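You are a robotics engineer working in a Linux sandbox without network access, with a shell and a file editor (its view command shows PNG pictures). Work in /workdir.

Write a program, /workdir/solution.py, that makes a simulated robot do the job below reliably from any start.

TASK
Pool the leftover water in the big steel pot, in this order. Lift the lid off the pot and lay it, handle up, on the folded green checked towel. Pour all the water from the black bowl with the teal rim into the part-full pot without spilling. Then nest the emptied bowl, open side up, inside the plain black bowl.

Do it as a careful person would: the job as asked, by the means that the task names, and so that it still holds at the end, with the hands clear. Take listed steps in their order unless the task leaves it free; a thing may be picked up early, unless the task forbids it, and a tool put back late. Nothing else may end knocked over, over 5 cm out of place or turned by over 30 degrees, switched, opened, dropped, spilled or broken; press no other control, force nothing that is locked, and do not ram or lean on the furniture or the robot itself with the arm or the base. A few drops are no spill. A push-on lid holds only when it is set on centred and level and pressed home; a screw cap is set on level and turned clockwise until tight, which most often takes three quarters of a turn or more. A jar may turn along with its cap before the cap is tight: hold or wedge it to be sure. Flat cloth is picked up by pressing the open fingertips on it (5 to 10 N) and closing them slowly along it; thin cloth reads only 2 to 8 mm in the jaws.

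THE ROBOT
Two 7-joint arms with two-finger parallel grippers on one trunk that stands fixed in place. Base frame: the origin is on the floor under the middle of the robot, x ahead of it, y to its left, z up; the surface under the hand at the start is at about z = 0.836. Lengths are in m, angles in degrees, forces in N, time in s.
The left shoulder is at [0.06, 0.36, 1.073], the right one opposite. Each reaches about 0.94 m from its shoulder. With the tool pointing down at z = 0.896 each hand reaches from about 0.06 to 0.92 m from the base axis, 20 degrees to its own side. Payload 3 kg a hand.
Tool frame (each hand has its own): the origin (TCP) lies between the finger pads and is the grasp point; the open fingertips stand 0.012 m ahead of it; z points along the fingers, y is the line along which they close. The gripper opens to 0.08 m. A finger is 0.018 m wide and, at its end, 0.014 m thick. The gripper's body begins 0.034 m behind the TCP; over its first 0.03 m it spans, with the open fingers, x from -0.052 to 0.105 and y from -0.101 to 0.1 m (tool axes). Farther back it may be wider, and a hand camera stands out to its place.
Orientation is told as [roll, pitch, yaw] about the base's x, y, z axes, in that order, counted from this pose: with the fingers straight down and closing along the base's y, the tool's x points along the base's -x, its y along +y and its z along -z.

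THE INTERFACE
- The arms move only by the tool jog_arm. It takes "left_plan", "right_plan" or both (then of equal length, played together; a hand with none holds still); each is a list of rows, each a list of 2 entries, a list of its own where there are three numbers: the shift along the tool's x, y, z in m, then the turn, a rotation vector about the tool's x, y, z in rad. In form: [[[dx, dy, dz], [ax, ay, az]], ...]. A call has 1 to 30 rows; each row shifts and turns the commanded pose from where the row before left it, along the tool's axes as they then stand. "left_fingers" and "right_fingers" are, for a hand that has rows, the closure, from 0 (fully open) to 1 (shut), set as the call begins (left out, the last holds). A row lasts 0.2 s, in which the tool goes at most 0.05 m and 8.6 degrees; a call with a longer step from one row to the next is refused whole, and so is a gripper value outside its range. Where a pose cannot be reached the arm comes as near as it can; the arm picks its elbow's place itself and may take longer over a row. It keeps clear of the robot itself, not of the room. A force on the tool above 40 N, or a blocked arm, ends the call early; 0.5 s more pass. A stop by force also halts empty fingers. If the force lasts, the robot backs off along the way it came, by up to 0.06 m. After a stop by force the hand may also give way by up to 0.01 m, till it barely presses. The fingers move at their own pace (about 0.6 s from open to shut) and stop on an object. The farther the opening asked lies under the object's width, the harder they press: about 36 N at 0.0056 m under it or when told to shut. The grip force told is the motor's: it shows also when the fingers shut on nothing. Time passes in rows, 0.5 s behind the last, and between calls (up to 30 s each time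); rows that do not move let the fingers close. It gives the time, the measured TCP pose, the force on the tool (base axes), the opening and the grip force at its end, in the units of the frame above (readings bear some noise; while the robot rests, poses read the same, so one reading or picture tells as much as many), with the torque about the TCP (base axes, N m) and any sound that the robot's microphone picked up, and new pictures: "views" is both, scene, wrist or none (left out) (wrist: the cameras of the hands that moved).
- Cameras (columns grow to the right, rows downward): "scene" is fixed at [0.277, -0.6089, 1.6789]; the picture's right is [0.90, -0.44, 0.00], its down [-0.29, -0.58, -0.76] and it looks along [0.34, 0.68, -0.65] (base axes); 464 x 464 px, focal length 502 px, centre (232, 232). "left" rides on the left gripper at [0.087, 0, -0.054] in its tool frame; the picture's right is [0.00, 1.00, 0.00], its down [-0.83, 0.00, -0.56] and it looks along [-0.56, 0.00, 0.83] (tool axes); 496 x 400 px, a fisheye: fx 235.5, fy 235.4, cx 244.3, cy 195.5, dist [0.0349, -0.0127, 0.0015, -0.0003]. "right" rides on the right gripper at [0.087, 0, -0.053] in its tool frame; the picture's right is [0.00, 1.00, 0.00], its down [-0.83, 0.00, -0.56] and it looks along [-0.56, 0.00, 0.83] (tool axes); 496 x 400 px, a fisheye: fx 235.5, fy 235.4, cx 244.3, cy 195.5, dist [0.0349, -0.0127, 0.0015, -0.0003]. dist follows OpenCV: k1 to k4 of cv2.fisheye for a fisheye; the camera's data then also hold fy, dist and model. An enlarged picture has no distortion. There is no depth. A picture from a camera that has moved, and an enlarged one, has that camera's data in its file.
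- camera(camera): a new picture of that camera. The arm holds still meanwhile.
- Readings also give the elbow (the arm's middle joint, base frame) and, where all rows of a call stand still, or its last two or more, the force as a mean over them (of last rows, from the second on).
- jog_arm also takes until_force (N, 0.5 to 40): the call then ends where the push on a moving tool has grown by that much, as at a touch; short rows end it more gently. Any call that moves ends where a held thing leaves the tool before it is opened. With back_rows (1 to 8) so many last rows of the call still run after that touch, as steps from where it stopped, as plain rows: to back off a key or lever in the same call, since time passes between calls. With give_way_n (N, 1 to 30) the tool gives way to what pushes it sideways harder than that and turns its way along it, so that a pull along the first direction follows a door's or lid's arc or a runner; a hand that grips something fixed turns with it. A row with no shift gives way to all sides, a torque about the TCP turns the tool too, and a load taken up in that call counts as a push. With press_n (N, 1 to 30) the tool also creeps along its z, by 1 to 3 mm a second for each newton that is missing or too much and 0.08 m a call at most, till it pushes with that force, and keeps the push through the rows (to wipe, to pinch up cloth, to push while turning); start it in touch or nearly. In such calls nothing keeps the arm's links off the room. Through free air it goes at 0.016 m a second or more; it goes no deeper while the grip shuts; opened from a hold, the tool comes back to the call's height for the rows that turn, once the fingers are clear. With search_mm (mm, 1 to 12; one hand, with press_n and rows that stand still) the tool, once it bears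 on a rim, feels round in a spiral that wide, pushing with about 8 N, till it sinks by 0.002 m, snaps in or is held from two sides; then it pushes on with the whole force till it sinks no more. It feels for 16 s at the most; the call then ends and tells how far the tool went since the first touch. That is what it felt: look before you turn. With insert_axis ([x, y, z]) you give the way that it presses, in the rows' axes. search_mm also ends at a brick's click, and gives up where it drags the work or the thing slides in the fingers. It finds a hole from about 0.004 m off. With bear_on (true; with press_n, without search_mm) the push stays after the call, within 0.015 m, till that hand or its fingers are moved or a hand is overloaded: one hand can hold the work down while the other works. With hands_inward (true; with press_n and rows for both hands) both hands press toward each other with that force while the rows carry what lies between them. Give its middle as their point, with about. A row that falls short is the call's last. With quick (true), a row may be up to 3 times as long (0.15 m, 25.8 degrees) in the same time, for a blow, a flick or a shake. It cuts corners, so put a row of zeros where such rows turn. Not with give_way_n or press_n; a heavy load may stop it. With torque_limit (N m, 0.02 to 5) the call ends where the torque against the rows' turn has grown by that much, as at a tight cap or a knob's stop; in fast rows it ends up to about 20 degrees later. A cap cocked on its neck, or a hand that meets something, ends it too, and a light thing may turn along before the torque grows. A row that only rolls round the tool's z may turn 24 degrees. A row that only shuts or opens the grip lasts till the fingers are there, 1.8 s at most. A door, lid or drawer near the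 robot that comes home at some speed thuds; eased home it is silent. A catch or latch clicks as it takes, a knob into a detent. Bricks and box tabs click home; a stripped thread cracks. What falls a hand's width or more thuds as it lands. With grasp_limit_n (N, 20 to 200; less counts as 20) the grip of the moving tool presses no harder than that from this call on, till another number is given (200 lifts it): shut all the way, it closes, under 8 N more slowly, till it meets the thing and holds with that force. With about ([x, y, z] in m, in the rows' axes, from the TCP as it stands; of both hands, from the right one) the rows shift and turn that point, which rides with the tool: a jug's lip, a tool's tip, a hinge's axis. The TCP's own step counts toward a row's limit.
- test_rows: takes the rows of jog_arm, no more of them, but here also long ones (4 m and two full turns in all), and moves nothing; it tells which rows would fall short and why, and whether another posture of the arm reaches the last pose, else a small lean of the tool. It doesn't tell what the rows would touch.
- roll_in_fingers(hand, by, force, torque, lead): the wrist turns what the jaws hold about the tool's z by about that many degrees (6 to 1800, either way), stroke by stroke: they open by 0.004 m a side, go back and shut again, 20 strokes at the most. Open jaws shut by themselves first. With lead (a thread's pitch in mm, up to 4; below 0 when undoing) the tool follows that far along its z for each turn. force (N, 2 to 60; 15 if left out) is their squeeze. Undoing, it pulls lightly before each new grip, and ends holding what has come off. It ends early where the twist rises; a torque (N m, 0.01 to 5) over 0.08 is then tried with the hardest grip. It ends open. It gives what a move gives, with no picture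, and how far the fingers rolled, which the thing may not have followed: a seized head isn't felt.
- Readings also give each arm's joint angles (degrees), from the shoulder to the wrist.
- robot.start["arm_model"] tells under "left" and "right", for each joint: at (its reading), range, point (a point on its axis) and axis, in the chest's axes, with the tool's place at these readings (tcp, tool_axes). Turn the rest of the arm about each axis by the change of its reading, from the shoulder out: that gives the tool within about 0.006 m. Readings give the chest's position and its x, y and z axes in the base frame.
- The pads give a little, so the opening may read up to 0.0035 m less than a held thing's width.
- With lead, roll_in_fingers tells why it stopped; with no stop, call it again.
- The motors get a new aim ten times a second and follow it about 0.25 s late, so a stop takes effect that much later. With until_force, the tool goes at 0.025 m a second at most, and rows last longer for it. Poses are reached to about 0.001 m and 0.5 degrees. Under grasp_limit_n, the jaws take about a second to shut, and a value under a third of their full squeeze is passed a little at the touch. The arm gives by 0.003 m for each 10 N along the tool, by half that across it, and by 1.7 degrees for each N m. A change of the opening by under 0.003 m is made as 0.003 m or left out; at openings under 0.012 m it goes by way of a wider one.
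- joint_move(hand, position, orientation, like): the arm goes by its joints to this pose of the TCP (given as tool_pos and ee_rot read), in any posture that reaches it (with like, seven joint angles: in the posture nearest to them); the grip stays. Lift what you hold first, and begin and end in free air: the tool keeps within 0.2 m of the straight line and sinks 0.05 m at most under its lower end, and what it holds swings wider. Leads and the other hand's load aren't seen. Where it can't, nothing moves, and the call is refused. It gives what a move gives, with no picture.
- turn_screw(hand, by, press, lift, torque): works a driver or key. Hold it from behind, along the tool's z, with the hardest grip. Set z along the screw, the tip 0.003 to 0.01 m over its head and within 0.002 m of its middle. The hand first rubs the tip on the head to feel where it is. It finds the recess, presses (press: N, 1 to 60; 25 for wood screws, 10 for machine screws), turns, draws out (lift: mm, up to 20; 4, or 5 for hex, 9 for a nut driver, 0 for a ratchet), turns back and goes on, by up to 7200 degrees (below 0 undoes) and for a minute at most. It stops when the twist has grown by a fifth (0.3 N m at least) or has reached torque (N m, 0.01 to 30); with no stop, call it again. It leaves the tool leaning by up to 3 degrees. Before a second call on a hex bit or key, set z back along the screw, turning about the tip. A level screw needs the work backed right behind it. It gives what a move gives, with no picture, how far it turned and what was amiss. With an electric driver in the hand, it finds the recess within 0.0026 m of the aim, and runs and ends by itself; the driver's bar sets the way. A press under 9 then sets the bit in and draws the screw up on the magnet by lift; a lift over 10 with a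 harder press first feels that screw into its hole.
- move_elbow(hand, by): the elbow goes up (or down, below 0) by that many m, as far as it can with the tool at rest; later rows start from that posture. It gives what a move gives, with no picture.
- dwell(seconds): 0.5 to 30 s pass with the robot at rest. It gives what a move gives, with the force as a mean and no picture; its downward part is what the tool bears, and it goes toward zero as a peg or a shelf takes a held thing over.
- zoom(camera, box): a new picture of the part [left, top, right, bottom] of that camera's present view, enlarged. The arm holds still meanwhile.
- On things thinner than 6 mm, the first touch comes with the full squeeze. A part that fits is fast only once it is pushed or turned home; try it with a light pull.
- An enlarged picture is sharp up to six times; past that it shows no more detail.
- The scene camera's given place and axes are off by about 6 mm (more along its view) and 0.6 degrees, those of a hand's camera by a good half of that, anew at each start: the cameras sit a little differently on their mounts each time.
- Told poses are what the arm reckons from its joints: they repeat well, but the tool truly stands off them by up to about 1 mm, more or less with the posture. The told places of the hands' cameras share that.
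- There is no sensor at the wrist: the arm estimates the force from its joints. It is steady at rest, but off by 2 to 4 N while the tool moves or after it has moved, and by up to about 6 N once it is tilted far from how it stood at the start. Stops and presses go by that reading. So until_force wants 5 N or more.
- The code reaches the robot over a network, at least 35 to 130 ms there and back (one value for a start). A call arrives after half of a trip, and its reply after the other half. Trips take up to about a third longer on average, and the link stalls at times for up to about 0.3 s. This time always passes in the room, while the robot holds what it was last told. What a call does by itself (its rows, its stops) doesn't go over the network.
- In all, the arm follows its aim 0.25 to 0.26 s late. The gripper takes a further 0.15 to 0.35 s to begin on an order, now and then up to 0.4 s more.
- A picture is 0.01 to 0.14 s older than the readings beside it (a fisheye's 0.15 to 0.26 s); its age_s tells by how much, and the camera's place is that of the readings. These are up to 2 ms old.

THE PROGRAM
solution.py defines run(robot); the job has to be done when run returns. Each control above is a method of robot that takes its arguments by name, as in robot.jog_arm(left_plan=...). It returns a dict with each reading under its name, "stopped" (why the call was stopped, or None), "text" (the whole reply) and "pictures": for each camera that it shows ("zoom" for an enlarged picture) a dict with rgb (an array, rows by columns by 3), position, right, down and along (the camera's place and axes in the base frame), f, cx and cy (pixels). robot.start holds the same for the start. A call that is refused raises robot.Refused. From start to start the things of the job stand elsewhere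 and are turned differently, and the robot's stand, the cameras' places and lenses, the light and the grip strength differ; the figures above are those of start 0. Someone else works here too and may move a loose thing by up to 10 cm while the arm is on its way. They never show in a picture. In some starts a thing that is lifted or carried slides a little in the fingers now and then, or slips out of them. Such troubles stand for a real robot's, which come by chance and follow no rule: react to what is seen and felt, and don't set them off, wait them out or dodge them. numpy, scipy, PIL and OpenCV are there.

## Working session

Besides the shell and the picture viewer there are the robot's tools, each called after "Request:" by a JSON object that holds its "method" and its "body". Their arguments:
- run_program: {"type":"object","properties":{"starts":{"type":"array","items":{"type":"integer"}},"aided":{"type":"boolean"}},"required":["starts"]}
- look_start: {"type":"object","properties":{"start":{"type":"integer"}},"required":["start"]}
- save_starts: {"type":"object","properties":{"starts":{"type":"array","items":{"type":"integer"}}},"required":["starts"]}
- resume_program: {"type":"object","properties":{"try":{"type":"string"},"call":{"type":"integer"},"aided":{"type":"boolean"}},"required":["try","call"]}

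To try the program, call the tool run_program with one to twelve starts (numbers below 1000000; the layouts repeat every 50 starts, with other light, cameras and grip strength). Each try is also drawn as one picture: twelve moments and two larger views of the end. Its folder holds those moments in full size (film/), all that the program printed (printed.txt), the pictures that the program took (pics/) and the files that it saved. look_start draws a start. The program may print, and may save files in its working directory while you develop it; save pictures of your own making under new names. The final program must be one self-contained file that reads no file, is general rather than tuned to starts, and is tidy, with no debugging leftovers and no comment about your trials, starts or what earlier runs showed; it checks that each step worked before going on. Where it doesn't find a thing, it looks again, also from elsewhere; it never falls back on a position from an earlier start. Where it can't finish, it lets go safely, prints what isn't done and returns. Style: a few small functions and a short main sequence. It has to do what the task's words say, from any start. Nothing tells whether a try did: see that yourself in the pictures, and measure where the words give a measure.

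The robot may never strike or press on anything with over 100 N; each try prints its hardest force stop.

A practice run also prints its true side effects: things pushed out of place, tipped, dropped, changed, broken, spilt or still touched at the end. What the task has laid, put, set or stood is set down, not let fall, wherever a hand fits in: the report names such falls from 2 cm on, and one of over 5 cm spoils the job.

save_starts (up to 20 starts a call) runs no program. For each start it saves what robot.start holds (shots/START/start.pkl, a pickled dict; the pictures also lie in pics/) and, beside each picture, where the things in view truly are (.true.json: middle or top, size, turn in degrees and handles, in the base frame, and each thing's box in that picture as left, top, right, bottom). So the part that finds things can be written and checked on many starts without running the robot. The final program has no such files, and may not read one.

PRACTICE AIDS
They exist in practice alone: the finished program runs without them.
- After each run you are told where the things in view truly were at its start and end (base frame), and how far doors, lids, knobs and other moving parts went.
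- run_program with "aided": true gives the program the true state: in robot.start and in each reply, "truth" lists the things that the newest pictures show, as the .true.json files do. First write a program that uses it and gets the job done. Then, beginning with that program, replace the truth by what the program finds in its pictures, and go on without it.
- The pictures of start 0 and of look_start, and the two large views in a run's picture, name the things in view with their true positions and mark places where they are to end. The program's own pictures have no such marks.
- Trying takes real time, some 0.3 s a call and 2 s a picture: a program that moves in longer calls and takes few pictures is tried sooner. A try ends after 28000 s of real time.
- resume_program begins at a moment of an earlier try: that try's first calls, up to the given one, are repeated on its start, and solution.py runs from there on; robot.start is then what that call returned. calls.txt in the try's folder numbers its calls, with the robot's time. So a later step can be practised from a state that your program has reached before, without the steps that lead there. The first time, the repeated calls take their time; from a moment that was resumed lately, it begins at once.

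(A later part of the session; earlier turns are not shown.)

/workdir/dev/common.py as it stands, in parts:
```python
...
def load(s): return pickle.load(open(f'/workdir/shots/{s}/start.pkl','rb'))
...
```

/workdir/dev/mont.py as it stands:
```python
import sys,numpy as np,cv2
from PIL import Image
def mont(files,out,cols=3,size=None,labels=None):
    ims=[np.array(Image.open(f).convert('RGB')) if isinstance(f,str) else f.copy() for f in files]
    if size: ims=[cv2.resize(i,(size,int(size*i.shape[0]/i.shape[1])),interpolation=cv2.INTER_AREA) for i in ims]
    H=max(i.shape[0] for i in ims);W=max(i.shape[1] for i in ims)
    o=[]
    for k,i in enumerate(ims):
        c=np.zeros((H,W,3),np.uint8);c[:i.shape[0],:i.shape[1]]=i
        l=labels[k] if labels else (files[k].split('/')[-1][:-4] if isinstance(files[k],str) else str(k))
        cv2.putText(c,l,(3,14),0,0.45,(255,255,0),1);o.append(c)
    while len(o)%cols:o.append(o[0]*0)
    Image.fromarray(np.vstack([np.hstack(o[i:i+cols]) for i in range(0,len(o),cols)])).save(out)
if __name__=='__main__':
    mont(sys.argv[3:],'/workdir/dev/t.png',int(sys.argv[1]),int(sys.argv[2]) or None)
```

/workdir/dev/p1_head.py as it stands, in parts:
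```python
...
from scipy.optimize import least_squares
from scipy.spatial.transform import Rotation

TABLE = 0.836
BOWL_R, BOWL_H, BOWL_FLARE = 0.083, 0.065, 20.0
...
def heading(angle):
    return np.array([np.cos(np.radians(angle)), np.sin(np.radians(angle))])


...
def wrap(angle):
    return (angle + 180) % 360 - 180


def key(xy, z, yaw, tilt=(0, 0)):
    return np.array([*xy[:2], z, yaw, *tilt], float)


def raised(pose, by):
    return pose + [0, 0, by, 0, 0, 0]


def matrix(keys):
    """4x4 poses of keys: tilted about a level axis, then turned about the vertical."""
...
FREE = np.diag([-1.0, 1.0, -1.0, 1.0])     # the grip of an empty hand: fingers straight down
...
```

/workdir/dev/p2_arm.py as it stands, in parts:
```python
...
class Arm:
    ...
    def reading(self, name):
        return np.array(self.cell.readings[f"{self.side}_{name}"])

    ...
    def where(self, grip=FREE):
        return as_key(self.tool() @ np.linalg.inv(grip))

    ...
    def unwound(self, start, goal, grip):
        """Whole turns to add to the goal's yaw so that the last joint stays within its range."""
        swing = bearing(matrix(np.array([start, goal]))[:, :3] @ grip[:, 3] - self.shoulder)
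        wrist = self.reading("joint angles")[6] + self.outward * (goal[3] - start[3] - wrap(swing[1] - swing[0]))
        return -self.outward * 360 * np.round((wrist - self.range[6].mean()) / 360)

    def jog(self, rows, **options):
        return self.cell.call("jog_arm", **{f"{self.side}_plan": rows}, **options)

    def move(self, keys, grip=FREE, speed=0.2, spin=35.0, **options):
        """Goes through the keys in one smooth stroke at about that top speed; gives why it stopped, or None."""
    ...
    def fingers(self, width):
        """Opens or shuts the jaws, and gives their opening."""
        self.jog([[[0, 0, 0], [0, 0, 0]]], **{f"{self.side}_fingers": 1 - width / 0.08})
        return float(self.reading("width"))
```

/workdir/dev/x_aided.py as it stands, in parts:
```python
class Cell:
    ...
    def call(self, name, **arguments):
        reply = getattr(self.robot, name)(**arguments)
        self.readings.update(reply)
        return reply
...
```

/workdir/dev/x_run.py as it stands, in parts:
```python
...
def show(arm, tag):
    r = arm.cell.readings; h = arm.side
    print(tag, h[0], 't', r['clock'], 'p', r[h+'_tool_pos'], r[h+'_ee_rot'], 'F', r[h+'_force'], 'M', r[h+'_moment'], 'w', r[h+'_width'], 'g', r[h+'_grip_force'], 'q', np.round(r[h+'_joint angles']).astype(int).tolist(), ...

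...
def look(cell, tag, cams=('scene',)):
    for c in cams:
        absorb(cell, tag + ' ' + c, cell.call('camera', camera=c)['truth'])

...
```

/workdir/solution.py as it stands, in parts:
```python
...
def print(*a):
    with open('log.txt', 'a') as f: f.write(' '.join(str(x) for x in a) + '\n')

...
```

```bash
cd /workdir; f(){ grep -v "scene [0-9]" $1 | sed -n '/bowl plan/,$p' | sed -e 's/; pot [^;]*//; s/; towel [^;]*//; s/lid \[[^;]*; //; s/ M \[[^]]*\]//; s/ q \[[^]]*\]//' | cut -c1-170; }; f runs/006_start1/log.txt | head -24; echo; f runs/006_start2/log.txt | head -22; for s in 3 5 7 9; do echo $s; f runs/006_start$s/log.txt | grep -E "^shut|^lift|TRUTH lift|^down|TRUTH (down|open|end|low)"; done
```

```text
bowl plan -90 1.3320892058200275 -15.0 1.8187272122575064 0.8115120681266194
high l t 39.4 p [0.357, 0.0731, 1.1253] [-19.7, 0.1, -105.2] F [0.6, -1.2, -1.5] w 0.0403 g 0.1  []
   TRUTH high left 40.2 bowl [0.282, 0.092, 0.869] y94 t0; bowl [0.314, 0.329, 0.869] y166 t0
hover l t 42.5 p [0.3562, 0.072, 0.9499] [-20.0, 0.2, -105.2] F [-0.1, -2.4, -1.1] w 0.0403 g 0.0  []
   TRUTH hover left 42.5 bowl [0.282, 0.092, 0.869] y94 t0; bowl [0.314, 0.329, 0.869] y166 t0
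at l t 44.9 p [0.3565, 0.0719, 0.8896] [-20.0, -0.2, -105.1] F [0.9, -0.6, -1.6] w 0.0403 g 0.1  []
   TRUTH at left 44.9 bowl [0.282, 0.092, 0.869] y94 t0; bowl [0.314, 0.329, 0.869] y166 t0
shut l t 46.4 p [0.3562, 0.0716, 0.8906] [-20.5, 0.1, -104.8] F [-0.8, -0.5, 0.2] w 0.0043 g 25.5  []
lift l t 48.6 p [0.3578, 0.0725, 0.9092] [-19.5, -0.2, -105.1] F [-0.9, -2.7, -5.3] w 0.004 g 24.9  []
   TRUTH lift left 48.6 bowl [0.285, 0.095, 0.884] y92 t3; bowl [0.314, 0.329, 0.869] y166 t0
lift l t 51.8 p [0.3591, 0.0738, 1.0459] [-19.8, -0.1, -105.2] F [-0.2, 0.7, -1.8] w 0.0 g 17.0 stopped in row 13 (left hand): the held thing left the tool; the commanded
   TRUTH lifted left 51.8 bowl [0.33, 0.001, 0.873] y-84 t8; bowl [0.314, 0.329, 0.869] y166 t0
pour 1.8187272122575064 [ 0.634832 -0.095168  1.137    75.       -0.       -0.      ] [  0.56595075  -0.16404925   1.17373904  75.         -50.
 -86.60254038]
over pot l t 61.1 p [0.6549, -0.0205, 1.1261] [-20.0, 0.0, -14.8] F [-2.4, -1.3, -0.7] w 0.0 g 17.5  []
   TRUTH over pot left 61.1 bowl [0.307, 0.02, 0.869] y-61 t0
pour40 l t 67.5 p [0.6352, -0.0397, 1.195] [16.0, -18.6, -21.4] F [-0.2, 0.5, -1.4] w 0.0 g 17.5  []
   TRUTH pour left 67.5 bowl [0.307, 0.02, 0.869] y-61 t0
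pour100 l t 74.1 p [0.538, -0.1378, 1.2426] [81.4, -29.5, -50.7] F [-2.7, -0.7, -2.7] w 0.0 g 18.3  []
   TRUTH poured left 76.7 bowl [0.307, 0.02, 0.869] y-61 t0
level l t 82.0 p [0.655, -0.0194, 1.1258] [-20.1, -0.1, -14.7] F [-0.2, -0.8, 0.5] w 0.0 g 17.9  []
over black l t 86.3 p [0.3922, 0.329, 1.1261] [-19.9, 0.0, -90.3] F [0.8, -0.9, -1.4] w 0.0 g 18.1  []
   TRUTH over black left 86.3 bowl [0.307, 0.02, 0.869] y-61 t0; bowl [0.314, 0.329, 0.869] y166 t0
low l t 88.3 p [0.391, 0.33, 0.9703] [-19.9, 0.2, -89.7] F [-0.2, -0.2, -1.0] w 0.0 g 17.3  []

bowl plan -90 1.3118244383158468 0.0 2.0 2.0
high l t 41.0 p [0.4274, 0.1824, 1.1263] [-20.4, 0.2, -90.2] F [-1.1, 0.2, 0.8] w 0.0405 g 0.1  []
   TRUTH high left 41.8 bowl [0.351, 0.182, 0.869] y79 t0; bowl [0.471, 0.512, 0.869] y19 t0
hover l t 44.0 p [0.4286, 0.1811, 0.9503] [-20.0, -0.2, -90.1] F [-0.6, -0.3, 0.8] w 0.0405 g 0.0  []
   TRUTH hover left 44.0 bowl [0.351, 0.182, 0.869] y79 t0; bowl [0.471, 0.512, 0.869] y19 t0
at l t 46.4 p [0.4293, 0.1822, 0.8901] [-20.0, -0.1, -90.1] F [-0.9, 1.0, 2.3] w 0.0405 g 0.0  []
   TRUTH at left 46.4 bowl [0.351, 0.182, 0.869] y79 t0; bowl [0.471, 0.512, 0.869] y19 t0
shut l t 47.9 p [0.4288, 0.1821, 0.8909] [-20.5, -0.1, -90.1] F [-2.6, -0.1, 4.9] w 0.0029 g 22.7  []
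lift l t 50.0 p [0.4284, 0.1829, 0.9094] [-19.2, -0.1, -90.1] F [-0.7, 1.5, -4.3] w 0.0029 g 23.3  []
   TRUTH lift left 50.0 bowl [0.354, 0.182, 0.884] y79 t2; bowl [0.471, 0.512, 0.869] y19 t0
lift l t 52.9 p [0.431, 0.1811, 1.0315] [-19.5, 0.2, -89.6] F [-1.9, -0.9, -0.2] w 0.0 g 15.6 stopped in row 12 (left hand): the held thing left the tool; the commanded p
   TRUTH lifted left 52.9 bowl [0.435, 0.135, 0.875] y143 t9; bowl [0.471, 0.512, 0.869] y19 t0
pour 2.0 [ 6.34831998e-01 -4.51680015e-02  1.13700000e+00  7.50000000e+01
 -0.00000000e+00 -0.00000000e+00] [  0.56595075  -0.11404925   1.17373904  75.         -50.
 -86.60254038]
over pot l t 60.9 p [0.6546, 0.0304, 1.1259] [-20.2, 0.1, -15.2] F [0.3, 0.3, -0.5] w 0.0 g 16.1  []
   TRUTH over pot left 60.9 bowl [0.423, 0.143, 0.869] y136 t0
pour40 l t 67.3 p [0.6352, 0.0093, 1.1951] [16.1, -18.7, -20.9] F [2.6, 0.4, -1.2] w 0.0 g 15.6  []
   TRUTH pour left 67.3 bowl [0.423, 0.143, 0.869] y136 t0
pour100 l t 73.8 p [0.5374, -0.0876, 1.2416] [81.6, -29.4, -50.8] F [3.4, -1.0, 2.7] w 0.0 g 16.1  []
   TRUTH poured left 76.4 bowl [0.423, 0.143, 0.869] y136 t0
level l t 81.6 p [0.6559, 0.0295, 1.126] [-20.0, -0.1, -15.1] F [1.9, -0.3, 2.2] w 0.0 g 16.3  []
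3
shut l t 44.2 p [0.2902, -0.0623, 0.8907] [20.9, 0.0, -0.1] F [0.7, 1.6, 5.5] w 0.0044 g 34.7  []
lift l t 46.3 p [0.2903, -0.0629, 0.9092] [19.2, -0.1, 0.2] F [-0.5, 1.1, -3.9] w 0.0039 g 34.8  []
   TRUTH lift left 46.3 bowl [0.289, 0.014, 0.88] y-16 t4
lift l t 51.1 p [0.2893, -0.0643, 1.1263] [20.1, -0.1, 0.2] F [-0.4, 0.3, -3.6] w 0.0039 g 34.8  []
   TRUTH lifted left 51.1 bowl [0.288, 0.013, 1.098] y-16 t4
   TRUTH low left 85.2 bowl [0.518, 0.499, 0.942] y30 t7; bowl [0.519, 0.499, 0.869] y16 t0
down l t 90.2 p [0.5747, 0.4434, 0.9135] [20.1, 0.1, 45.0] F [1.4, 1.5, 3.0] w 0.0031 g 35.1 stopped in row 13 (left hand): the force on the tool changed by as much as wa
   TRUTH down left 90.2 bowl [0.519, 0.499, 0.886] y30 t7; bowl [0.515, 0.498, 0.869] y16 t1
   TRUTH open left 91.8 bowl [0.515, 0.498, 0.88] y34 t0; bowl [0.515, 0.498, 0.869] y16 t0
   TRUTH end left 94.1 bowl [0.515, 0.498, 0.88] y34 t0; bowl [0.515, 0.498, 0.869] y16 t0
5
shut l t 52.8 p [0.2067, -0.117, 0.8916] [20.5, 0.2, -75.4] F [0.7, -3.0, 2.8] w 0.0042 g 44.7  []
lift l t 54.8 p [0.206, -0.1171, 0.9082] [19.0, -0.2, -75.1] F [-0.6, -1.7, -5.2] w 0.0042 g 45.0  []
   TRUTH lift left 54.8 bowl [0.279, -0.096, 0.883] y-93 t3; bowl [0.297, 0.228, 0.869] y-37 t0
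lift l t 59.7 p [0.2033, -0.1168, 1.127] [20.0, 0.0, -74.6] F [-1.6, -1.5, -3.4] w 0.0042 g 44.5  []
   TRUTH lifted left 59.7 bowl [0.276, -0.094, 1.103] y-92 t2; bowl [0.297, 0.228, 0.869] y-37 t0
   TRUTH low left 97.6 bowl [0.298, 0.224, 0.946] y42 t2; bowl [0.297, 0.228, 0.869] y-37 t0
down l t 103.2 p [0.365, 0.1891, 0.9121] [19.9, 0.0, 60.1] F [-1.4, 0.5, 1.2] w 0.004 g 44.8 stopped in row 14 (left hand): the force on the tool changed by as much as wa
   TRUTH down left 103.2 bowl [0.298, 0.225, 0.888] y42 t2; bowl [0.295, 0.228, 0.87] y-36 t3
   TRUTH open left 104.6 bowl [0.297, 0.226, 0.884] y43 t2; bowl [0.296, 0.229, 0.87] y-38 t3
   TRUTH end left 107.1 bowl [0.296, 0.227, 0.882] y42 t3; bowl [0.295, 0.23, 0.869] y-38 t0
7
shut l t 51.6 p [0.2879, -0.06, 0.8911] [20.3, 0.2, 0.0] F [-0.2, -0.3, 1.9] w 0.0043 g 25.8  []
lift l t 53.9 p [0.2866, -0.0611, 0.9093] [19.3, -0.4, 0.4] F [-2.4, -0.4, -5.6] w 0.0042 g 25.6  []
   TRUTH lift left 53.9 bowl [0.284, 0.015, 0.884] y118 t3; bowl [0.29, 0.384, 0.869] y59 t0
lift l t 58.9 p [0.2851, -0.0635, 1.1258] [20.3, 0.0, -0.1] F [0.0, -0.5, -4.5] w 0.0042 g 26.3  []
   TRUTH lifted left 58.9 bowl [0.283, 0.013, 1.102] y117 t2
   TRUTH low left 96.7 bowl [0.292, 0.381, 0.945] y-152 t2; bowl [0.29, 0.384, 0.869] y59 t0
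down l t 102.3 p [0.3682, 0.3836, 0.9121] [20.0, 0.1, 90.0] F [1.6, 0.8, -1.9] w 0.0041 g 25.9 stopped in row 14 (left hand): the force on the tool changed by as much as 
   TRUTH down left 102.3 bowl [0.292, 0.381, 0.888] y-152 t2; bowl [0.288, 0.383, 0.87] y59 t2
   TRUTH open left 103.8 bowl [0.29, 0.383, 0.884] y-153 t2; bowl [0.287, 0.384, 0.87] y58 t2
   TRUTH end left 106.3 bowl [0.288, 0.383, 0.883] y-153 t4; bowl [0.286, 0.383, 0.869] y58 t0
9
shut l t 47.3 p [0.375, 0.1456, 0.8906] [-20.6, 0.6, -90.0] F [-1.0, -1.0, 3.0] w 0.0044 g 23.0  []
lift l t 49.5 p [0.3749, 0.1467, 0.9095] [-19.2, -0.1, -90.0] F [0.2, -0.4, -3.5] w 0.0044 g 22.8  []
   TRUTH lift left 49.5 bowl [0.299, 0.148, 0.884] y86 t3; bowl [0.357, 0.361, 0.869] y-29 t0
lift l t 54.3 p [0.3768, 0.1489, 1.1257] [-20.2, -0.1, -90.1] F [1.1, 0.7, -4.6] w 0.0044 g 22.9  []
   TRUTH lifted left 54.3 bowl [0.301, 0.151, 1.101] y85 t2; bowl [0.357, 0.361, 0.869] y-29 t0
   TRUTH low left 89.1 bowl [0.357, 0.364, 0.945] y115 t2; bowl [0.357, 0.361, 0.869] y-29 t0
down l t 94.5 p [0.4246, 0.3995, 0.9119] [-19.9, -0.2, -59.9] F [0.8, 0.8, 1.6] w 0.0041 g 23.3 stopped in row 14 (left hand): the force on the tool changed by as much as
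   TRUTH down left 94.5 bowl [0.358, 0.363, 0.888] y116 t2; bowl [0.355, 0.36, 0.87] y-30 t2
   TRUTH open left 96.1 bowl [0.359, 0.363, 0.885] y116 t1; bowl [0.356, 0.36, 0.871] y-29 t3
   TRUTH end left 98.6 bowl [0.357, 0.361, 0.883] y116 t4; bowl [0.354, 0.359, 0.869] y-29 t0
```

```bash
cd /workdir; for s in 1 2 3 4 5 6 7 8 9 10 11 25; do echo -n "$s: "; grep -E "^(shut|lift|over|pour|level|down)" runs/006_start$s/log.txt | grep " w " | sed -E 's/^([a-z0-9]+).* w ([0-9.]+) g ([0-9.]+).*/\1 \2 \3/' | awk '{printf "%s:%.1f/%.0f ",$1,$2*1000,$3}'; echo; done; sed -n 28,36p runs/006_start1/calls.txt; ls runs/006_start1/film runs/006_start1/pics | grep png | tr '\n' ' '; python3 dev/mont.py 4 400 runs/006_start1/pics/03[6-9]_*.png runs/006_start1/pics/04[0-4]_*.png
```

```text
1: shut:6.3/25 lift:6.3/25 lift:6.3/25 over:6.3/26 down:6.3/25 shut:4.3/26 lift:4.0/25 lift:0.0/17 over:0.0/18 pour40:0.0/18 pour100:0.0/18 level:0.0/18 over:0.0/18 down:0.0/18 
2: shut:6.5/23 lift:6.5/23 lift:6.5/23 over:6.5/22 down:6.5/22 shut:2.9/23 lift:2.9/23 lift:0.0/16 over:0.0/16 pour40:0.0/16 pour100:0.0/16 level:0.0/16 over:0.0/16 down:0.0/16 
3: shut:6.2/36 lift:6.2/35 lift:6.2/35 over:6.2/35 down:6.2/35 shut:4.4/35 lift:3.9/35 lift:3.9/35 over:3.9/34 pour40:3.6/35 pour100:3.6/35 level:3.1/35 over:3.1/35 down:3.1/35 
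4: shut:6.2/29 lift:6.2/29 lift:6.2/29 over:6.2/29 down:6.2/29 shut:4.6/29 lift:4.4/29 lift:4.6/28 over:4.4/29 pour40:4.4/29 pour100:4.4/29 level:4.4/29 over:4.4/29 down:4.4/29 
5: shut:6.2/45 lift:6.2/45 lift:6.2/45 over:6.2/45 down:6.0/45 shut:4.2/45 lift:4.2/45 lift:4.2/44 over:4.2/45 pour40:4.0/45 pour100:4.0/45 level:4.0/45 over:4.0/45 down:4.0/45 
6: shut:6.4/23 lift:6.4/23 lift:6.4/23 over:6.4/23 down:6.4/23 shut:4.2/23 lift:4.2/22 lift:4.2/23 over:4.2/22 pour40:3.2/23 pour100:2.9/23 level:2.9/23 over:2.9/23 down:2.9/23 
7: shut:6.4/26 lift:6.4/26 lift:6.4/26 over:6.4/26 down:6.4/26 shut:4.3/26 lift:4.2/26 lift:4.2/26 over:4.3/26 pour40:4.2/26 pour100:4.1/26 level:4.1/26 over:4.1/26 down:4.1/26 
8: shut:6.5/20 lift:6.5/20 lift:6.5/20 over:6.6/20 down:6.6/20 shut:3.1/20 lift:3.1/20 lift:3.1/20 over:3.1/20 pour40:2.9/20 pour100:2.7/20 level:2.7/21 over:2.7/20 down:2.7/20 
9: shut:6.5/23 lift:6.5/23 lift:6.5/23 over:6.5/23 down:6.5/23 shut:4.4/23 lift:4.4/23 lift:4.4/23 over:4.4/23 pour40:4.1/23 pour100:4.1/23 level:4.1/23 over:4.1/23 down:4.1/23 
10: shut:6.2/29 lift:6.2/29 lift:6.2/28 over:6.4/29 down:6.4/29 shut:2.9/29 lift:2.9/29 lift:2.9/29 over:2.9/29 pour40:2.9/29 pour100:2.9/29 level:2.9/29 over:2.9/29 down:2.9/29 
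11: shut:6.5/23 lift:6.5/23 lift:6.5/23 over:6.5/23 down:6.5/23 shut:3.2/23 lift:3.2/23 lift:3.2/23 over:3.2/23 pour40:3.0/23 pour100:2.9/23 level:2.9/23 over:2.9/23 down:2.9/22 
25: shut:6.7/41 lift:6.7/41 lift:6.7/42 over:6.7/41 down:6.7/41 shut:2.9/41 lift:2.9/41 lift:2.9/41 over:2.9/41 pour40:2.9/41 pour100:2.7/41 level:2.7/41 over:2.7/41 down:2.7/41 
28 42.6 s camera
29 42.7 s camera
30 44.9 s jog_arm
31 45.0 s camera
32 46.4 s jog_arm
33 48.6 s jog_arm
34 48.7 s camera
35 51.8 s jog_arm
36 51.9 s camera
00_0s.png 01_10s.png 02_18s.png 03_27s.png 04_39s.png 05_43s.png 06_61s.png 07_67s.png 08_77s.png 09_87s.png 10_95s.png 11_99s.png 000_left.png 000_right.png 000_scene.png 002_scene.png 006_left.png 007_scene.png 013_left.png 014_scene.png 016_left.png 017_scene.png 019_scene.png 024_left.png 025_scene.png 029_left.png 030_scene.png 032_left.png 033_scene.png 035_left.png 039_left.png 041_left.png 042_scene.png 046_left.png 047_scene.png 050_left.png 051_scene.png 055_left.png 056_scene.png 060_left.png 061_scene.png 063_left.png 064_scene.png 068_left.png 069_scene.png 071_left.png 073_left.png 074_scene.png 
```

View /workdir/dev/t.png

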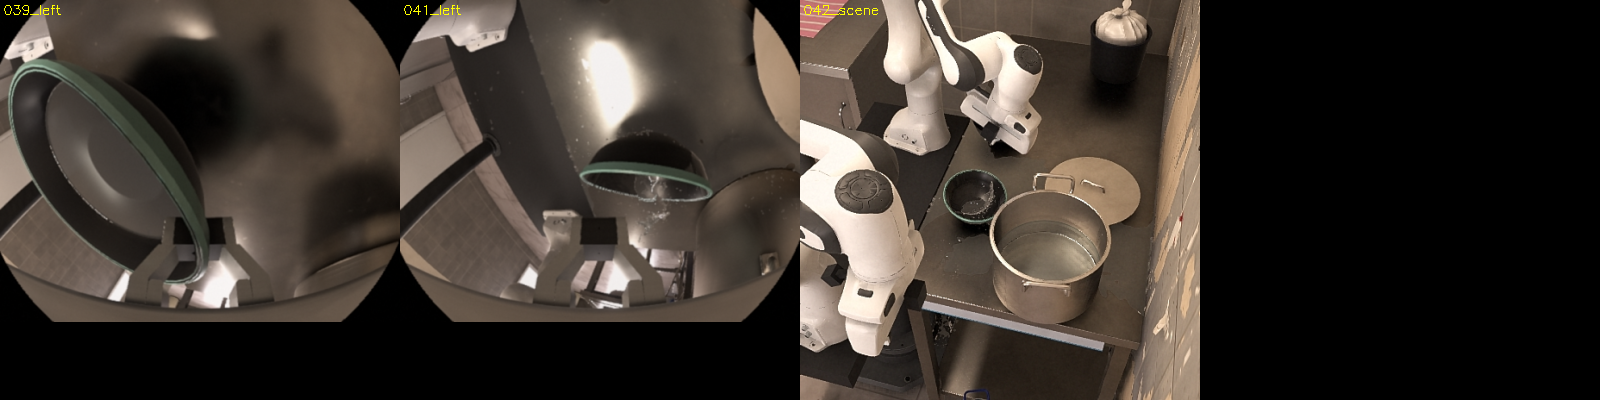

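```bash
cd /workdir; cp dev/x_run.py dev/x_run_full.py; sed '/^def run(robot)/,$d' dev/x_run.py > dev/x_util.py; cat dev/p1_head.py dev/p2_arm.py dev/x_aided.py dev/x_util.py - > solution.py <<'E'
def run(robot):
    import pickle
    if 'arm_model' not in robot.start:
        robot.start['arm_model'] = pickle.load(open('/workdir/shots/1/start.pkl','rb'))['arm_model']
    cell = Cell(robot); arm = cell.arms[0]
    cell.things['black'] = np.array([0.314, 0.329])
    show(arm, 'begin')
    for i in range(2):
        cell.call('dwell', seconds=5); show(arm, 'hold'); look(cell, 'hold', ('left',))
    for i in range(10):
        s = arm.move([raised(arm.where(), 0.015)], speed=0.02); show(arm, 'step'); look(cell, 'step', ('left',))
        if s: break
E
```

```text
(no output)
```

Request:
{"method": "resume_program", "body": {"try": "runs/006_start1", "call": 34, "aided": true}}

```text
start 1: the program ran to its end; ended at 73 s after 18 calls; force stops 0; side effects: spilled 252 ml or g; something was spilt; picture: runs/007_start1/film.png
truly, at the start (base frame, m): pot lid middle [0.562, -0.168, 1.026], turned -130.0 degrees; folded tea towel middle [0.63, 0.141, 0.844], turned 169.0 degrees; plastic bowl middle [0.282, 0.092, 0.869], turned 94.0 degrees; stock pot middle [0.562, -0.168, 0.942], turned -82.0 degrees; black bowl top [0.314, 0.329, 0.84], turned 166.0 degrees
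truly, at the end (base frame, m): pot lid middle [0.631, 0.141, 0.87], turned 165.0 degrees; plastic bowl middle [0.413, 0.07, 0.869], turned 90.0 degrees; stock pot middle [0.562, -0.168, 0.942], turned -82.0 degrees; plastic bowl middle [0.314, 0.329, 0.869], turned 166.0 degrees
```

```bash
cd /workdir; sed -e 's/; pot [^;]*//; s/; towel [^;]*//; s/lid \[[^;]*; //; s/ q \[[^]]*\]//' runs/007_start1/log.txt | cut -c1-170
```

```text
begin l t 48.7 p [0.3577, 0.0725, 0.9092] [-19.5, -0.2, -105.1] F [-1.0, -2.6, -5.2] M [0.11, -0.13, -0.16] w 0.004 g 25.6  []
hold l t 54.3 p [0.3577, 0.0725, 0.9091] [-19.5, -0.2, -105.1] F [-1.0, -2.7, -5.3] M [0.11, -0.12, -0.17] w 0.0043 g 25.2  []
   TRUTH hold left 54.3 bowl [0.285, 0.095, 0.884] y92 t3; bowl [0.314, 0.329, 0.869] y166 t0
hold l t 60.0 p [0.3577, 0.0725, 0.9091] [-19.5, -0.2, -105.1] F [-1.0, -2.6, -5.3] M [0.11, -0.12, -0.17] w 0.0043 g 25.1  []
   TRUTH hold left 60.0 bowl [0.285, 0.095, 0.884] y92 t3; bowl [0.314, 0.329, 0.869] y166 t0
step l t 62.0 p [0.3573, 0.0726, 0.9246] [-19.5, -0.2, -105.1] F [0.5, 0.2, -6.3] M [-0.14, 0.01, -0.03] w 0.0043 g 25.0  []
   TRUTH step left 62.0 bowl [0.285, 0.095, 0.899] y92 t3; bowl [0.314, 0.329, 0.869] y166 t0
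step l t 63.9 p [0.358, 0.0719, 0.939] [-19.5, -0.2, -105.1] F [-0.9, 0.0, -6.1] M [-0.11, -0.09, -0.03] w 0.0043 g 24.8  []
   TRUTH step left 63.9 bowl [0.286, 0.094, 0.914] y91 t3; bowl [0.314, 0.329, 0.869] y166 t0
step l t 65.8 p [0.3578, 0.0725, 0.9538] [-19.5, -0.2, -105.1] F [-0.2, -0.6, -6.4] M [-0.09, -0.11, -0.02] w 0.0043 g 24.9  []
   TRUTH step left 65.8 bowl [0.286, 0.095, 0.929] y92 t3; bowl [0.314, 0.329, 0.869] y166 t0
step l t 67.7 p [0.3576, 0.0728, 0.9686] [-19.5, -0.2, -105.1] F [0.3, 0.3, -5.8] M [-0.15, -0.14, -0.07] w 0.0043 g 24.9  []
   TRUTH step left 67.7 bowl [0.285, 0.095, 0.943] y92 t3; bowl [0.314, 0.329, 0.869] y166 t0
step l t 69.7 p [0.3575, 0.0728, 0.9836] [-19.5, -0.2, -105.1] F [-1.7, -1.0, -5.7] M [-0.19, -0.24, -0.15] w 0.0043 g 24.8  []
   TRUTH step left 69.7 bowl [0.285, 0.095, 0.958] y91 t3; bowl [0.314, 0.329, 0.869] y166 t0
step l t 71.6 p [0.3578, 0.0726, 0.9988] [-19.4, -0.2, -105.2] F [-0.7, -0.7, -6.5] M [-0.09, -0.06, -0.01] w 0.0043 g 25.2  []
   TRUTH step left 71.6 bowl [0.286, 0.095, 0.974] y91 t3; bowl [0.314, 0.329, 0.869] y166 t0
step l t 73.0 p [0.3577, 0.0725, 1.0112] [-19.6, -0.3, -105.1] F [0.8, -0.6, -1.5] M [0.01, 0.37, 0.03] w 0.0 g 17.5 stopped in row 5 (left hand): the held thing left the
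   TRUTH step left 73.0 bowl [0.412, 0.07, 0.87] y90 t2; bowl [0.314, 0.329, 0.869] y166 t0
```

```bash
cd /workdir; cat > dev/x_deep.py <<'E'
def bowl_grip(yaw, depth=0.025, r=0.0705, flare=25):
    wall = matrix(key((r, 0), -depth, 0, (0, flare)))
    return wall @ matrix(key((0, 0), 0, yaw)) @ FREE

def run(robot):
    cell = Cell(robot); arm = cell.arms[0]; t = cell.things
    old = bowl_grip(-90, 0.011, 0.0775, 20)
    now = arm.where(old); teal = now[:2]; yaw = now[3]; rim = TABLE + BOWL_H
    grip = bowl_grip(-90)
    arm.move([key(teal + 0.015 * heading(yaw), rim + 0.035, yaw), key(teal, rim, yaw)], grip, speed=0.06); show(arm, 'at')
    arm.fingers(0); show(arm, 'shut'); look(cell, 'shut', ('left',))
    for i in range(7):
        s = arm.move([raised(arm.where(), 0.033)], speed=0.04); show(arm, 'step'); look(cell, 'step', ('left',))
        if s: return
    for d in (0.1, 0.1, 0.1, -0.1, -0.1, -0.1):
        s = arm.move([arm.where() + [d, 0, 0, 0, 0, 0]], speed=0.07); show(arm, 'side'); look(cell, 'side', ('left',))
        if s: return
E
cat dev/p1_head.py dev/p2_arm.py dev/x_aided.py dev/x_util.py dev/x_deep.py > solution.py; sed -n 26,31p runs/006_start2/calls.txt
cat > dev/lg.sh <<'E'
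sed -e 's/; pot [^;]*//; s/; towel [^;]*//; s/lid \[[^;]*; //; s/ q \[[^]]*\]//; s/ M \[[^]]*\]//' $1 | cut -c1-150
E
```

```text
26 42.0 s camera
27 44.0 s jog_arm
28 44.1 s camera
29 44.2 s camera
30 46.4 s jog_arm
31 46.5 s camera
```

Request:
{"method": "resume_program", "body": {"try": "runs/006_start1", "call": 29, "aided": true}}

```text
start 1: the program ran to its end; ended at 79 s after 29 calls; force stops 0; side effects: spilled 178 ml or g; black bowl is still touched; something was spilt; picture: runs/008_start1/film.png
truly, at the start (base frame, m): pot lid middle [0.562, -0.168, 1.026], turned -130.0 degrees; folded tea towel middle [0.63, 0.141, 0.844], turned 169.0 degrees; plastic bowl middle [0.282, 0.092, 0.869], turned 94.0 degrees; stock pot middle [0.562, -0.168, 0.942], turned -82.0 degrees; black bowl top [0.314, 0.329, 0.84], turned 166.0 degrees
truly, at the end (base frame, m): pot lid middle [0.631, 0.141, 0.87], turned 165.0 degrees; plastic bowl middle [0.281, 0.098, 1.101], turned 87.0 degrees; stock pot middle [0.562, -0.168, 0.942], turned -82.0 degrees; black bowl top [0.314, 0.329, 0.84], turned 166.0 degrees; plastic bowl middle [0.314, 0.329, 0.869], turned 166.0 degrees
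```

Request:
{"method": "resume_program", "body": {"try": "runs/006_start2", "call": 29, "aided": true}}

```text
start 2: the program ran to its end; ended at 71 s after 23 calls; force stops 0; side effects: spilled 162 ml or g; black bowl is still touched; something was spilt; picture: runs/009_start2/film.png
truly, at the start (base frame, m): pot lid middle [0.562, -0.118, 1.026], turned -130.0 degrees; folded tea towel middle [0.708, 0.282, 0.844], turned -10.0 degrees; plastic bowl middle [0.351, 0.182, 0.869], turned 79.0 degrees; stock pot middle [0.562, -0.118, 0.942], turned -82.0 degrees; black bowl top [0.471, 0.512, 0.84], turned 19.0 degrees
truly, at the end (base frame, m): pot lid middle [0.653, 0.283, 0.87], turned 165.0 degrees; folded tea towel middle [0.708, 0.282, 0.844], turned -10.0 degrees; plastic bowl middle [0.582, 0.182, 1.101], turned 79.0 degrees; stock pot middle [0.562, -0.118, 0.942], turned -82.0 degrees; black bowl top [0.471, 0.512, 0.84], turned 19.0 degrees; plastic bowl middle [0.471, 0.512, 0.869], turned 19.0 degrees
```

```bash
cd /workdir; sh dev/lg.sh runs/008_start1/log.txt | sed 's/; bowl \[0.314.*//'; echo; sh dev/lg.sh runs/009_start2/log.txt | sed 's/; bowl \[0.471.*//'; python3 dev/mont.py 5 330 $(ls runs/008_start1/pics/*left.png | tail -14 | head -10)
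```

```text
at l t 45.3 p [0.3494, 0.073, 0.8759] [-25.0, -0.2, -105.2] F [0.7, -0.6, -2.3] w 0.0403 g 0.1  []
shut l t 46.7 p [0.3489, 0.0738, 0.8758] [-25.2, 0.0, -105.0] F [0.2, -2.1, -1.8] w 0.0053 g 25.1  []
   TRUTH shut left 46.7 bowl [0.281, 0.093, 0.869] y93 t1
step l t 48.8 p [0.3498, 0.0742, 0.9092] [-25.2, -0.2, -105.2] F [-0.1, -1.3, -4.6] w 0.0053 g 24.5  []
   TRUTH step left 48.8 bowl [0.282, 0.095, 0.9] y92 t2
step l t 51.0 p [0.3494, 0.0739, 0.9416] [-25.3, -0.2, -105.2] F [-0.7, -2.0, -6.3] w 0.0053 g 25.0  []
   TRUTH step left 51.0 bowl [0.282, 0.095, 0.933] y92 t2
step l t 53.1 p [0.3498, 0.0738, 0.9751] [-25.3, -0.2, -105.2] F [-0.4, -1.4, -5.5] w 0.0053 g 25.3  []
   TRUTH step left 53.1 bowl [0.282, 0.094, 0.966] y92 t2
step l t 55.2 p [0.3492, 0.074, 1.0072] [-25.0, -0.2, -105.2] F [0.1, -1.5, -5.1] w 0.0033 g 25.4  []
   TRUTH step left 55.2 bowl [0.281, 0.098, 1.001] y87 t3
step l t 57.3 p [0.3496, 0.0741, 1.0409] [-25.4, -0.1, -105.2] F [-0.3, -0.2, -4.9] w 0.0033 g 25.2  []
   TRUTH step left 57.3 bowl [0.281, 0.098, 1.034] y87 t3
step l t 59.4 p [0.3493, 0.0745, 1.0746] [-25.3, -0.1, -105.2] F [0.8, -0.4, -4.9] w 0.0033 g 25.1  []
   TRUTH step left 59.4 bowl [0.281, 0.099, 1.068] y87 t3
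step l t 61.5 p [0.3496, 0.0747, 1.1075] [-25.3, -0.1, -105.2] F [0.6, -0.1, -5.3] w 0.0033 g 25.1  []
   TRUTH step left 61.5 bowl [0.281, 0.099, 1.101] y87 t3
side l t 64.5 p [0.4496, 0.0742, 1.1072] [-25.4, -0.1, -105.2] F [-1.2, -1.1, -4.2] w 0.0033 g 25.4  []
   TRUTH side left 64.5 bowl [0.382, 0.098, 1.101] y87 t3
side l t 67.4 p [0.55, 0.0747, 1.1076] [-25.4, -0.1, -105.2] F [-0.4, -0.4, -3.8] w 0.0033 g 25.0  []
   TRUTH side left 67.4 bowl [0.482, 0.099, 1.101] y87 t3
side l t 70.5 p [0.6503, 0.0742, 1.1079] [-25.4, -0.1, -105.2] F [-0.3, -0.9, -3.7] w 0.0033 g 24.8  []
   TRUTH side left 70.5 bowl [0.582, 0.098, 1.102] y87 t3
side l t 73.4 p [0.5496, 0.0743, 1.1077] [-25.3, -0.1, -105.2] F [1.4, -0.2, -2.5] w 0.0033 g 25.0  []
   TRUTH side left 73.4 bowl [0.481, 0.098, 1.101] y87 t3
side l t 76.3 p [0.4502, 0.0746, 1.1075] [-25.3, -0.1, -105.2] F [0.3, -0.8, -2.4] w 0.0033 g 25.2  []
   TRUTH side left 76.3 bowl [0.382, 0.099, 1.101] y87 t3
side l t 79.2 p [0.3494, 0.0743, 1.1075] [-25.3, -0.1, -105.2] F [2.0, -0.3, -2.9] w 0.0033 g 24.7  []
   TRUTH side left 79.2 bowl [0.281, 0.098, 1.101] y87 t3

at l t 46.8 p [0.4219, 0.1815, 0.8757] [-24.9, 0.1, -90.1] F [-0.4, 0.5, 2.2] w 0.0405 g 0.0  []
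shut l t 48.2 p [0.4216, 0.1815, 0.8761] [-24.9, 0.1, -90.1] F [-2.2, 0.4, 3.3] w 0.0038 g 23.2  []
   TRUTH shut left 48.2 bowl [0.352, 0.182, 0.869] y79 t0
step l t 50.3 p [0.4225, 0.1815, 0.9093] [-24.9, 0.0, -90.1] F [-1.8, 0.6, -4.0] w 0.004 g 22.2  []
   TRUTH step left 50.3 bowl [0.352, 0.182, 0.901] y79 t0
step l t 52.4 p [0.4223, 0.1816, 0.9426] [-24.9, -0.1, -90.2] F [-0.5, -0.1, -4.4] w 0.004 g 22.9  []
   TRUTH step left 52.4 bowl [0.352, 0.182, 0.934] y79 t0
step l t 54.5 p [0.4225, 0.1811, 0.976] [-24.4, -0.1, -90.2] F [-2.2, -0.6, -2.1] w 0.0042 g 23.0  []
   TRUTH step left 54.5 bowl [0.353, 0.182, 0.967] y79 t2
step l t 56.6 p [0.4221, 0.1813, 1.0082] [-25.0, 0.3, -90.1] F [-1.3, -0.5, -2.4] w 0.004 g 22.6  []
   TRUTH step left 56.6 bowl [0.352, 0.182, 1.0] y79 t1
step l t 58.7 p [0.4231, 0.1811, 1.0416] [-24.9, 0.2, -90.1] F [-1.1, 0.8, -1.8] w 0.004 g 22.5  []
   TRUTH step left 58.7 bowl [0.353, 0.182, 1.033] y79 t1
step l t 60.8 p [0.422, 0.1817, 1.0743] [-25.0, 0.3, -90.1] F [-1.1, 0.2, -3.4] w 0.004 g 23.6  []
   TRUTH step left 60.8 bowl [0.352, 0.183, 1.066] y79 t1
step l t 62.9 p [0.4224, 0.181, 1.1076] [-25.0, 0.3, -90.2] F [-0.6, 1.2, -2.7] w 0.004 g 22.9  []
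   TRUTH step left 62.9 bowl [0.352, 0.182, 1.1] y79 t1
side l t 65.7 p [0.522, 0.1811, 1.1084] [-25.0, 0.3, -90.2] F [-1.4, 0.6, -1.3] w 0.004 g 22.5  []
   TRUTH side left 65.7 bowl [0.452, 0.182, 1.1] y79 t1
side l t 68.6 p [0.6219, 0.1803, 1.1078] [-25.0, 0.3, -90.2] F [-1.7, 0.3, -2.9] w 0.004 g 23.2  []
   TRUTH side left 68.6 bowl [0.552, 0.181, 1.1] y79 t1
side l t 71.4 p [0.6518, 0.1809, 1.1083] [-25.0, 0.3, -90.2] F [0.2, 0.8, -2.5] w 0.004 g 23.0 stopped in row 7 (left hand): the arm was blocked (hand
   TRUTH side left 71.4 bowl [0.582, 0.182, 1.101] y79 t1
```

View /workdir/dev/t.png

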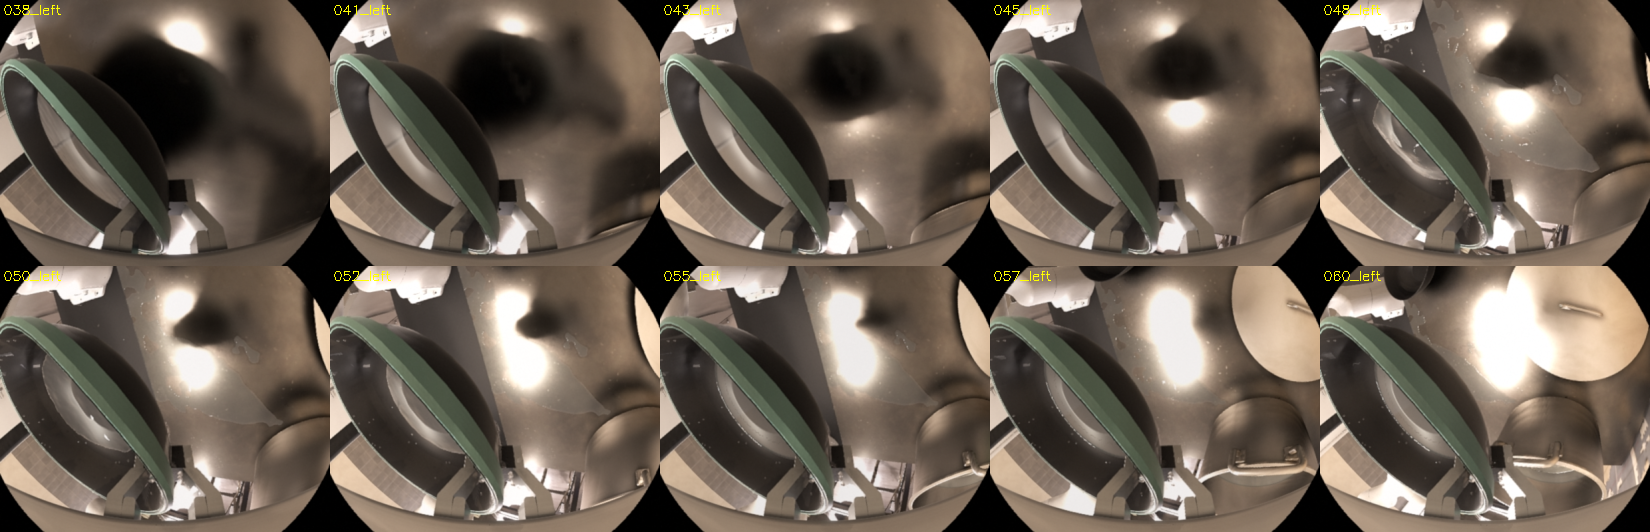

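```bash
cd /workdir; python3 - <<'E'
s=open('dev/p2_arm.py').read()
i=s.index('    def jog(self'); 
s=s[:i].rstrip()+'\n'
s+='''

def jog(arms, rows, closure=None, **options):
    """Plays one list of rows for each arm; gives why the call stopped, or None."""
    for arm, plan in zip(arms, rows):
        options[f"{arm.side}_plan"] = np.asarray(plan).tolist()
        if closure is not None:
            options[f"{arm.side}_fingers"] = closure
    return arms[0].cell.call("jog_arm", **options)["stopped"]


def set_jaws(arms, width):
    jog(arms, np.zeros((len(arms), 1, 2, 3)), 1 - width / 0.08)


def glide(tracks, speed=0.2, spin=35.0, **options):
    """Moves tools smoothly along tracks {arm: poses}, at about that mean pace; gives why it stopped, or None."""
    poses = np.array(list(tracks.values()))
    steps = np.linalg.inv(poses[:, :-1]) @ poses[:, 1:]
    angles = np.degrees(Rotation.from_matrix(steps[..., :3, :3].reshape(-1, 3, 3)).magnitude()).reshape(len(poses), -1)
    times = np.maximum(np.linalg.norm(steps[..., :3, 3], axis=-1) / speed, angles / spin).max(0)
    clock = np.r_[0, np.cumsum(times + 1e-9)]
    strokes = int(np.ceil(clock[-1] / 3.8))
    share = np.linspace(0, 1, max(2, int(np.ceil(7.5 * clock[-1] / strokes))) + 1)
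    for stroke in range(strokes):
        moments = np.minimum((stroke + share ** 2 * (3 - 2 * share)) / strokes, 1) * clock[-1]
        rows = []
        for track in poses:
            turns = Slerp(clock, Rotation.from_matrix(track[:, :3, :3]))(moments)
            places = np.stack([np.interp(moments, clock, column) for column in track[:, :3, 3].T], 1)
            back = turns[:-1].inv()
            rows.append(np.stack([back.apply(np.diff(places, axis=0)), (back * turns[1:]).as_rotvec()], 1))
        stopped = jog(list(tracks), rows, **options)
        if stopped:
            return stopped
    return None


def track(arm, keys, grip=FREE):
    """Closely spaced tool poses from where the arm is, through the keys."""
    keys = np.vstack([arm.where(grip), keys])
    turn = keys[1, 3] - keys[0, 3]
    keys[1:, 3] += wrap(turn) - turn if abs(wrap(turn)) < 30 else arm.unwound(keys[0], keys[1], grip)
    dense = np.vstack([np.linspace(a, b, 20, endpoint=False) for a, b in zip(keys, keys[1:])] + [keys[-1]])
    return matrix(dense) @ grip


def move(hold, keys, **options):
    """Moves what is held, {arm: grip}, through the keys."""
    return glide({arm: track(arm, keys, grip) for arm, grip in hold.items()}, **options)

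'''
open('dev/p2_arm.py','w').write(s)
s=open('dev/p1_head.py').read()
s=s.replace("import Rotation","import Rotation, Slerp")
open('dev/p1_head.py','w').write(s)
E
cat > dev/x_two.py <<'E'
def rim_grip(azimuth, flip, lean, depth=0.013, r=0.0765):
    return matrix(key((0, 0), 0, azimuth)) @ matrix(key((r, 0), -depth, 0, (0, lean))) @ matrix(key((0, 0), 0, flip)) @ FREE
E
cat dev/p1_head.py dev/p2_arm.py dev/x_aided.py dev/x_util.py dev/x_two.py - > solution.py <<'E'
def run(robot):
    cell = Cell(robot); L, R = cell.arms
    set_jaws([L, R], 0.02)
    k = key((0.42, 0.05), 1.15, 90)
    for lean in (45, 40, 36, 33, 30, 27, 24, 20):
        hold = {L: rim_grip(0, -90, lean), R: rim_grip(180, 90, lean)}
        s = move(hold, [k])
        print(lean, s, [l for l in cell.readings['text'].split('\n') if ':' not in l[:22] or 'short' in l])
        for a in hold: print('   ', a.where(hold[a]).round(4), a.reading('force'), a.reading('joint angles'))
        if lean in (33, 24): cell.call('zoom', camera='scene', box=[0, 0, 280, 280])
        if s: break
E
```

```text
(no output)
```

Request:
{"method": "run_program", "body": {"starts": [2], "aided": true}}

```text
start 2: the program ran to its end; ended at 12 s after 11 calls; force stops 0; side effects: none; picture: runs/010_start2/film.png
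truly, at the start (base frame, m): pot lid middle [0.562, -0.118, 1.026], turned -130.0 degrees; folded tea towel middle [0.708, 0.282, 0.844], turned -10.0 degrees; plastic bowl middle [0.351, 0.182, 0.869], turned 79.0 degrees; stock pot middle [0.562, -0.118, 0.942], turned -82.0 degrees; black bowl top [0.471, 0.512, 0.84], turned 19.0 degrees
truly, at the end (base frame, m): pot lid middle [0.562, -0.118, 1.026], turned -130.0 degrees; folded tea towel middle [0.708, 0.282, 0.844], turned -10.0 degrees; plastic bowl middle [0.351, 0.182, 0.869], turned 79.0 degrees; stock pot middle [0.562, -0.118, 0.942], turned -82.0 degrees; black bowl top [0.471, 0.512, 0.84], turned 19.0 degrees
```

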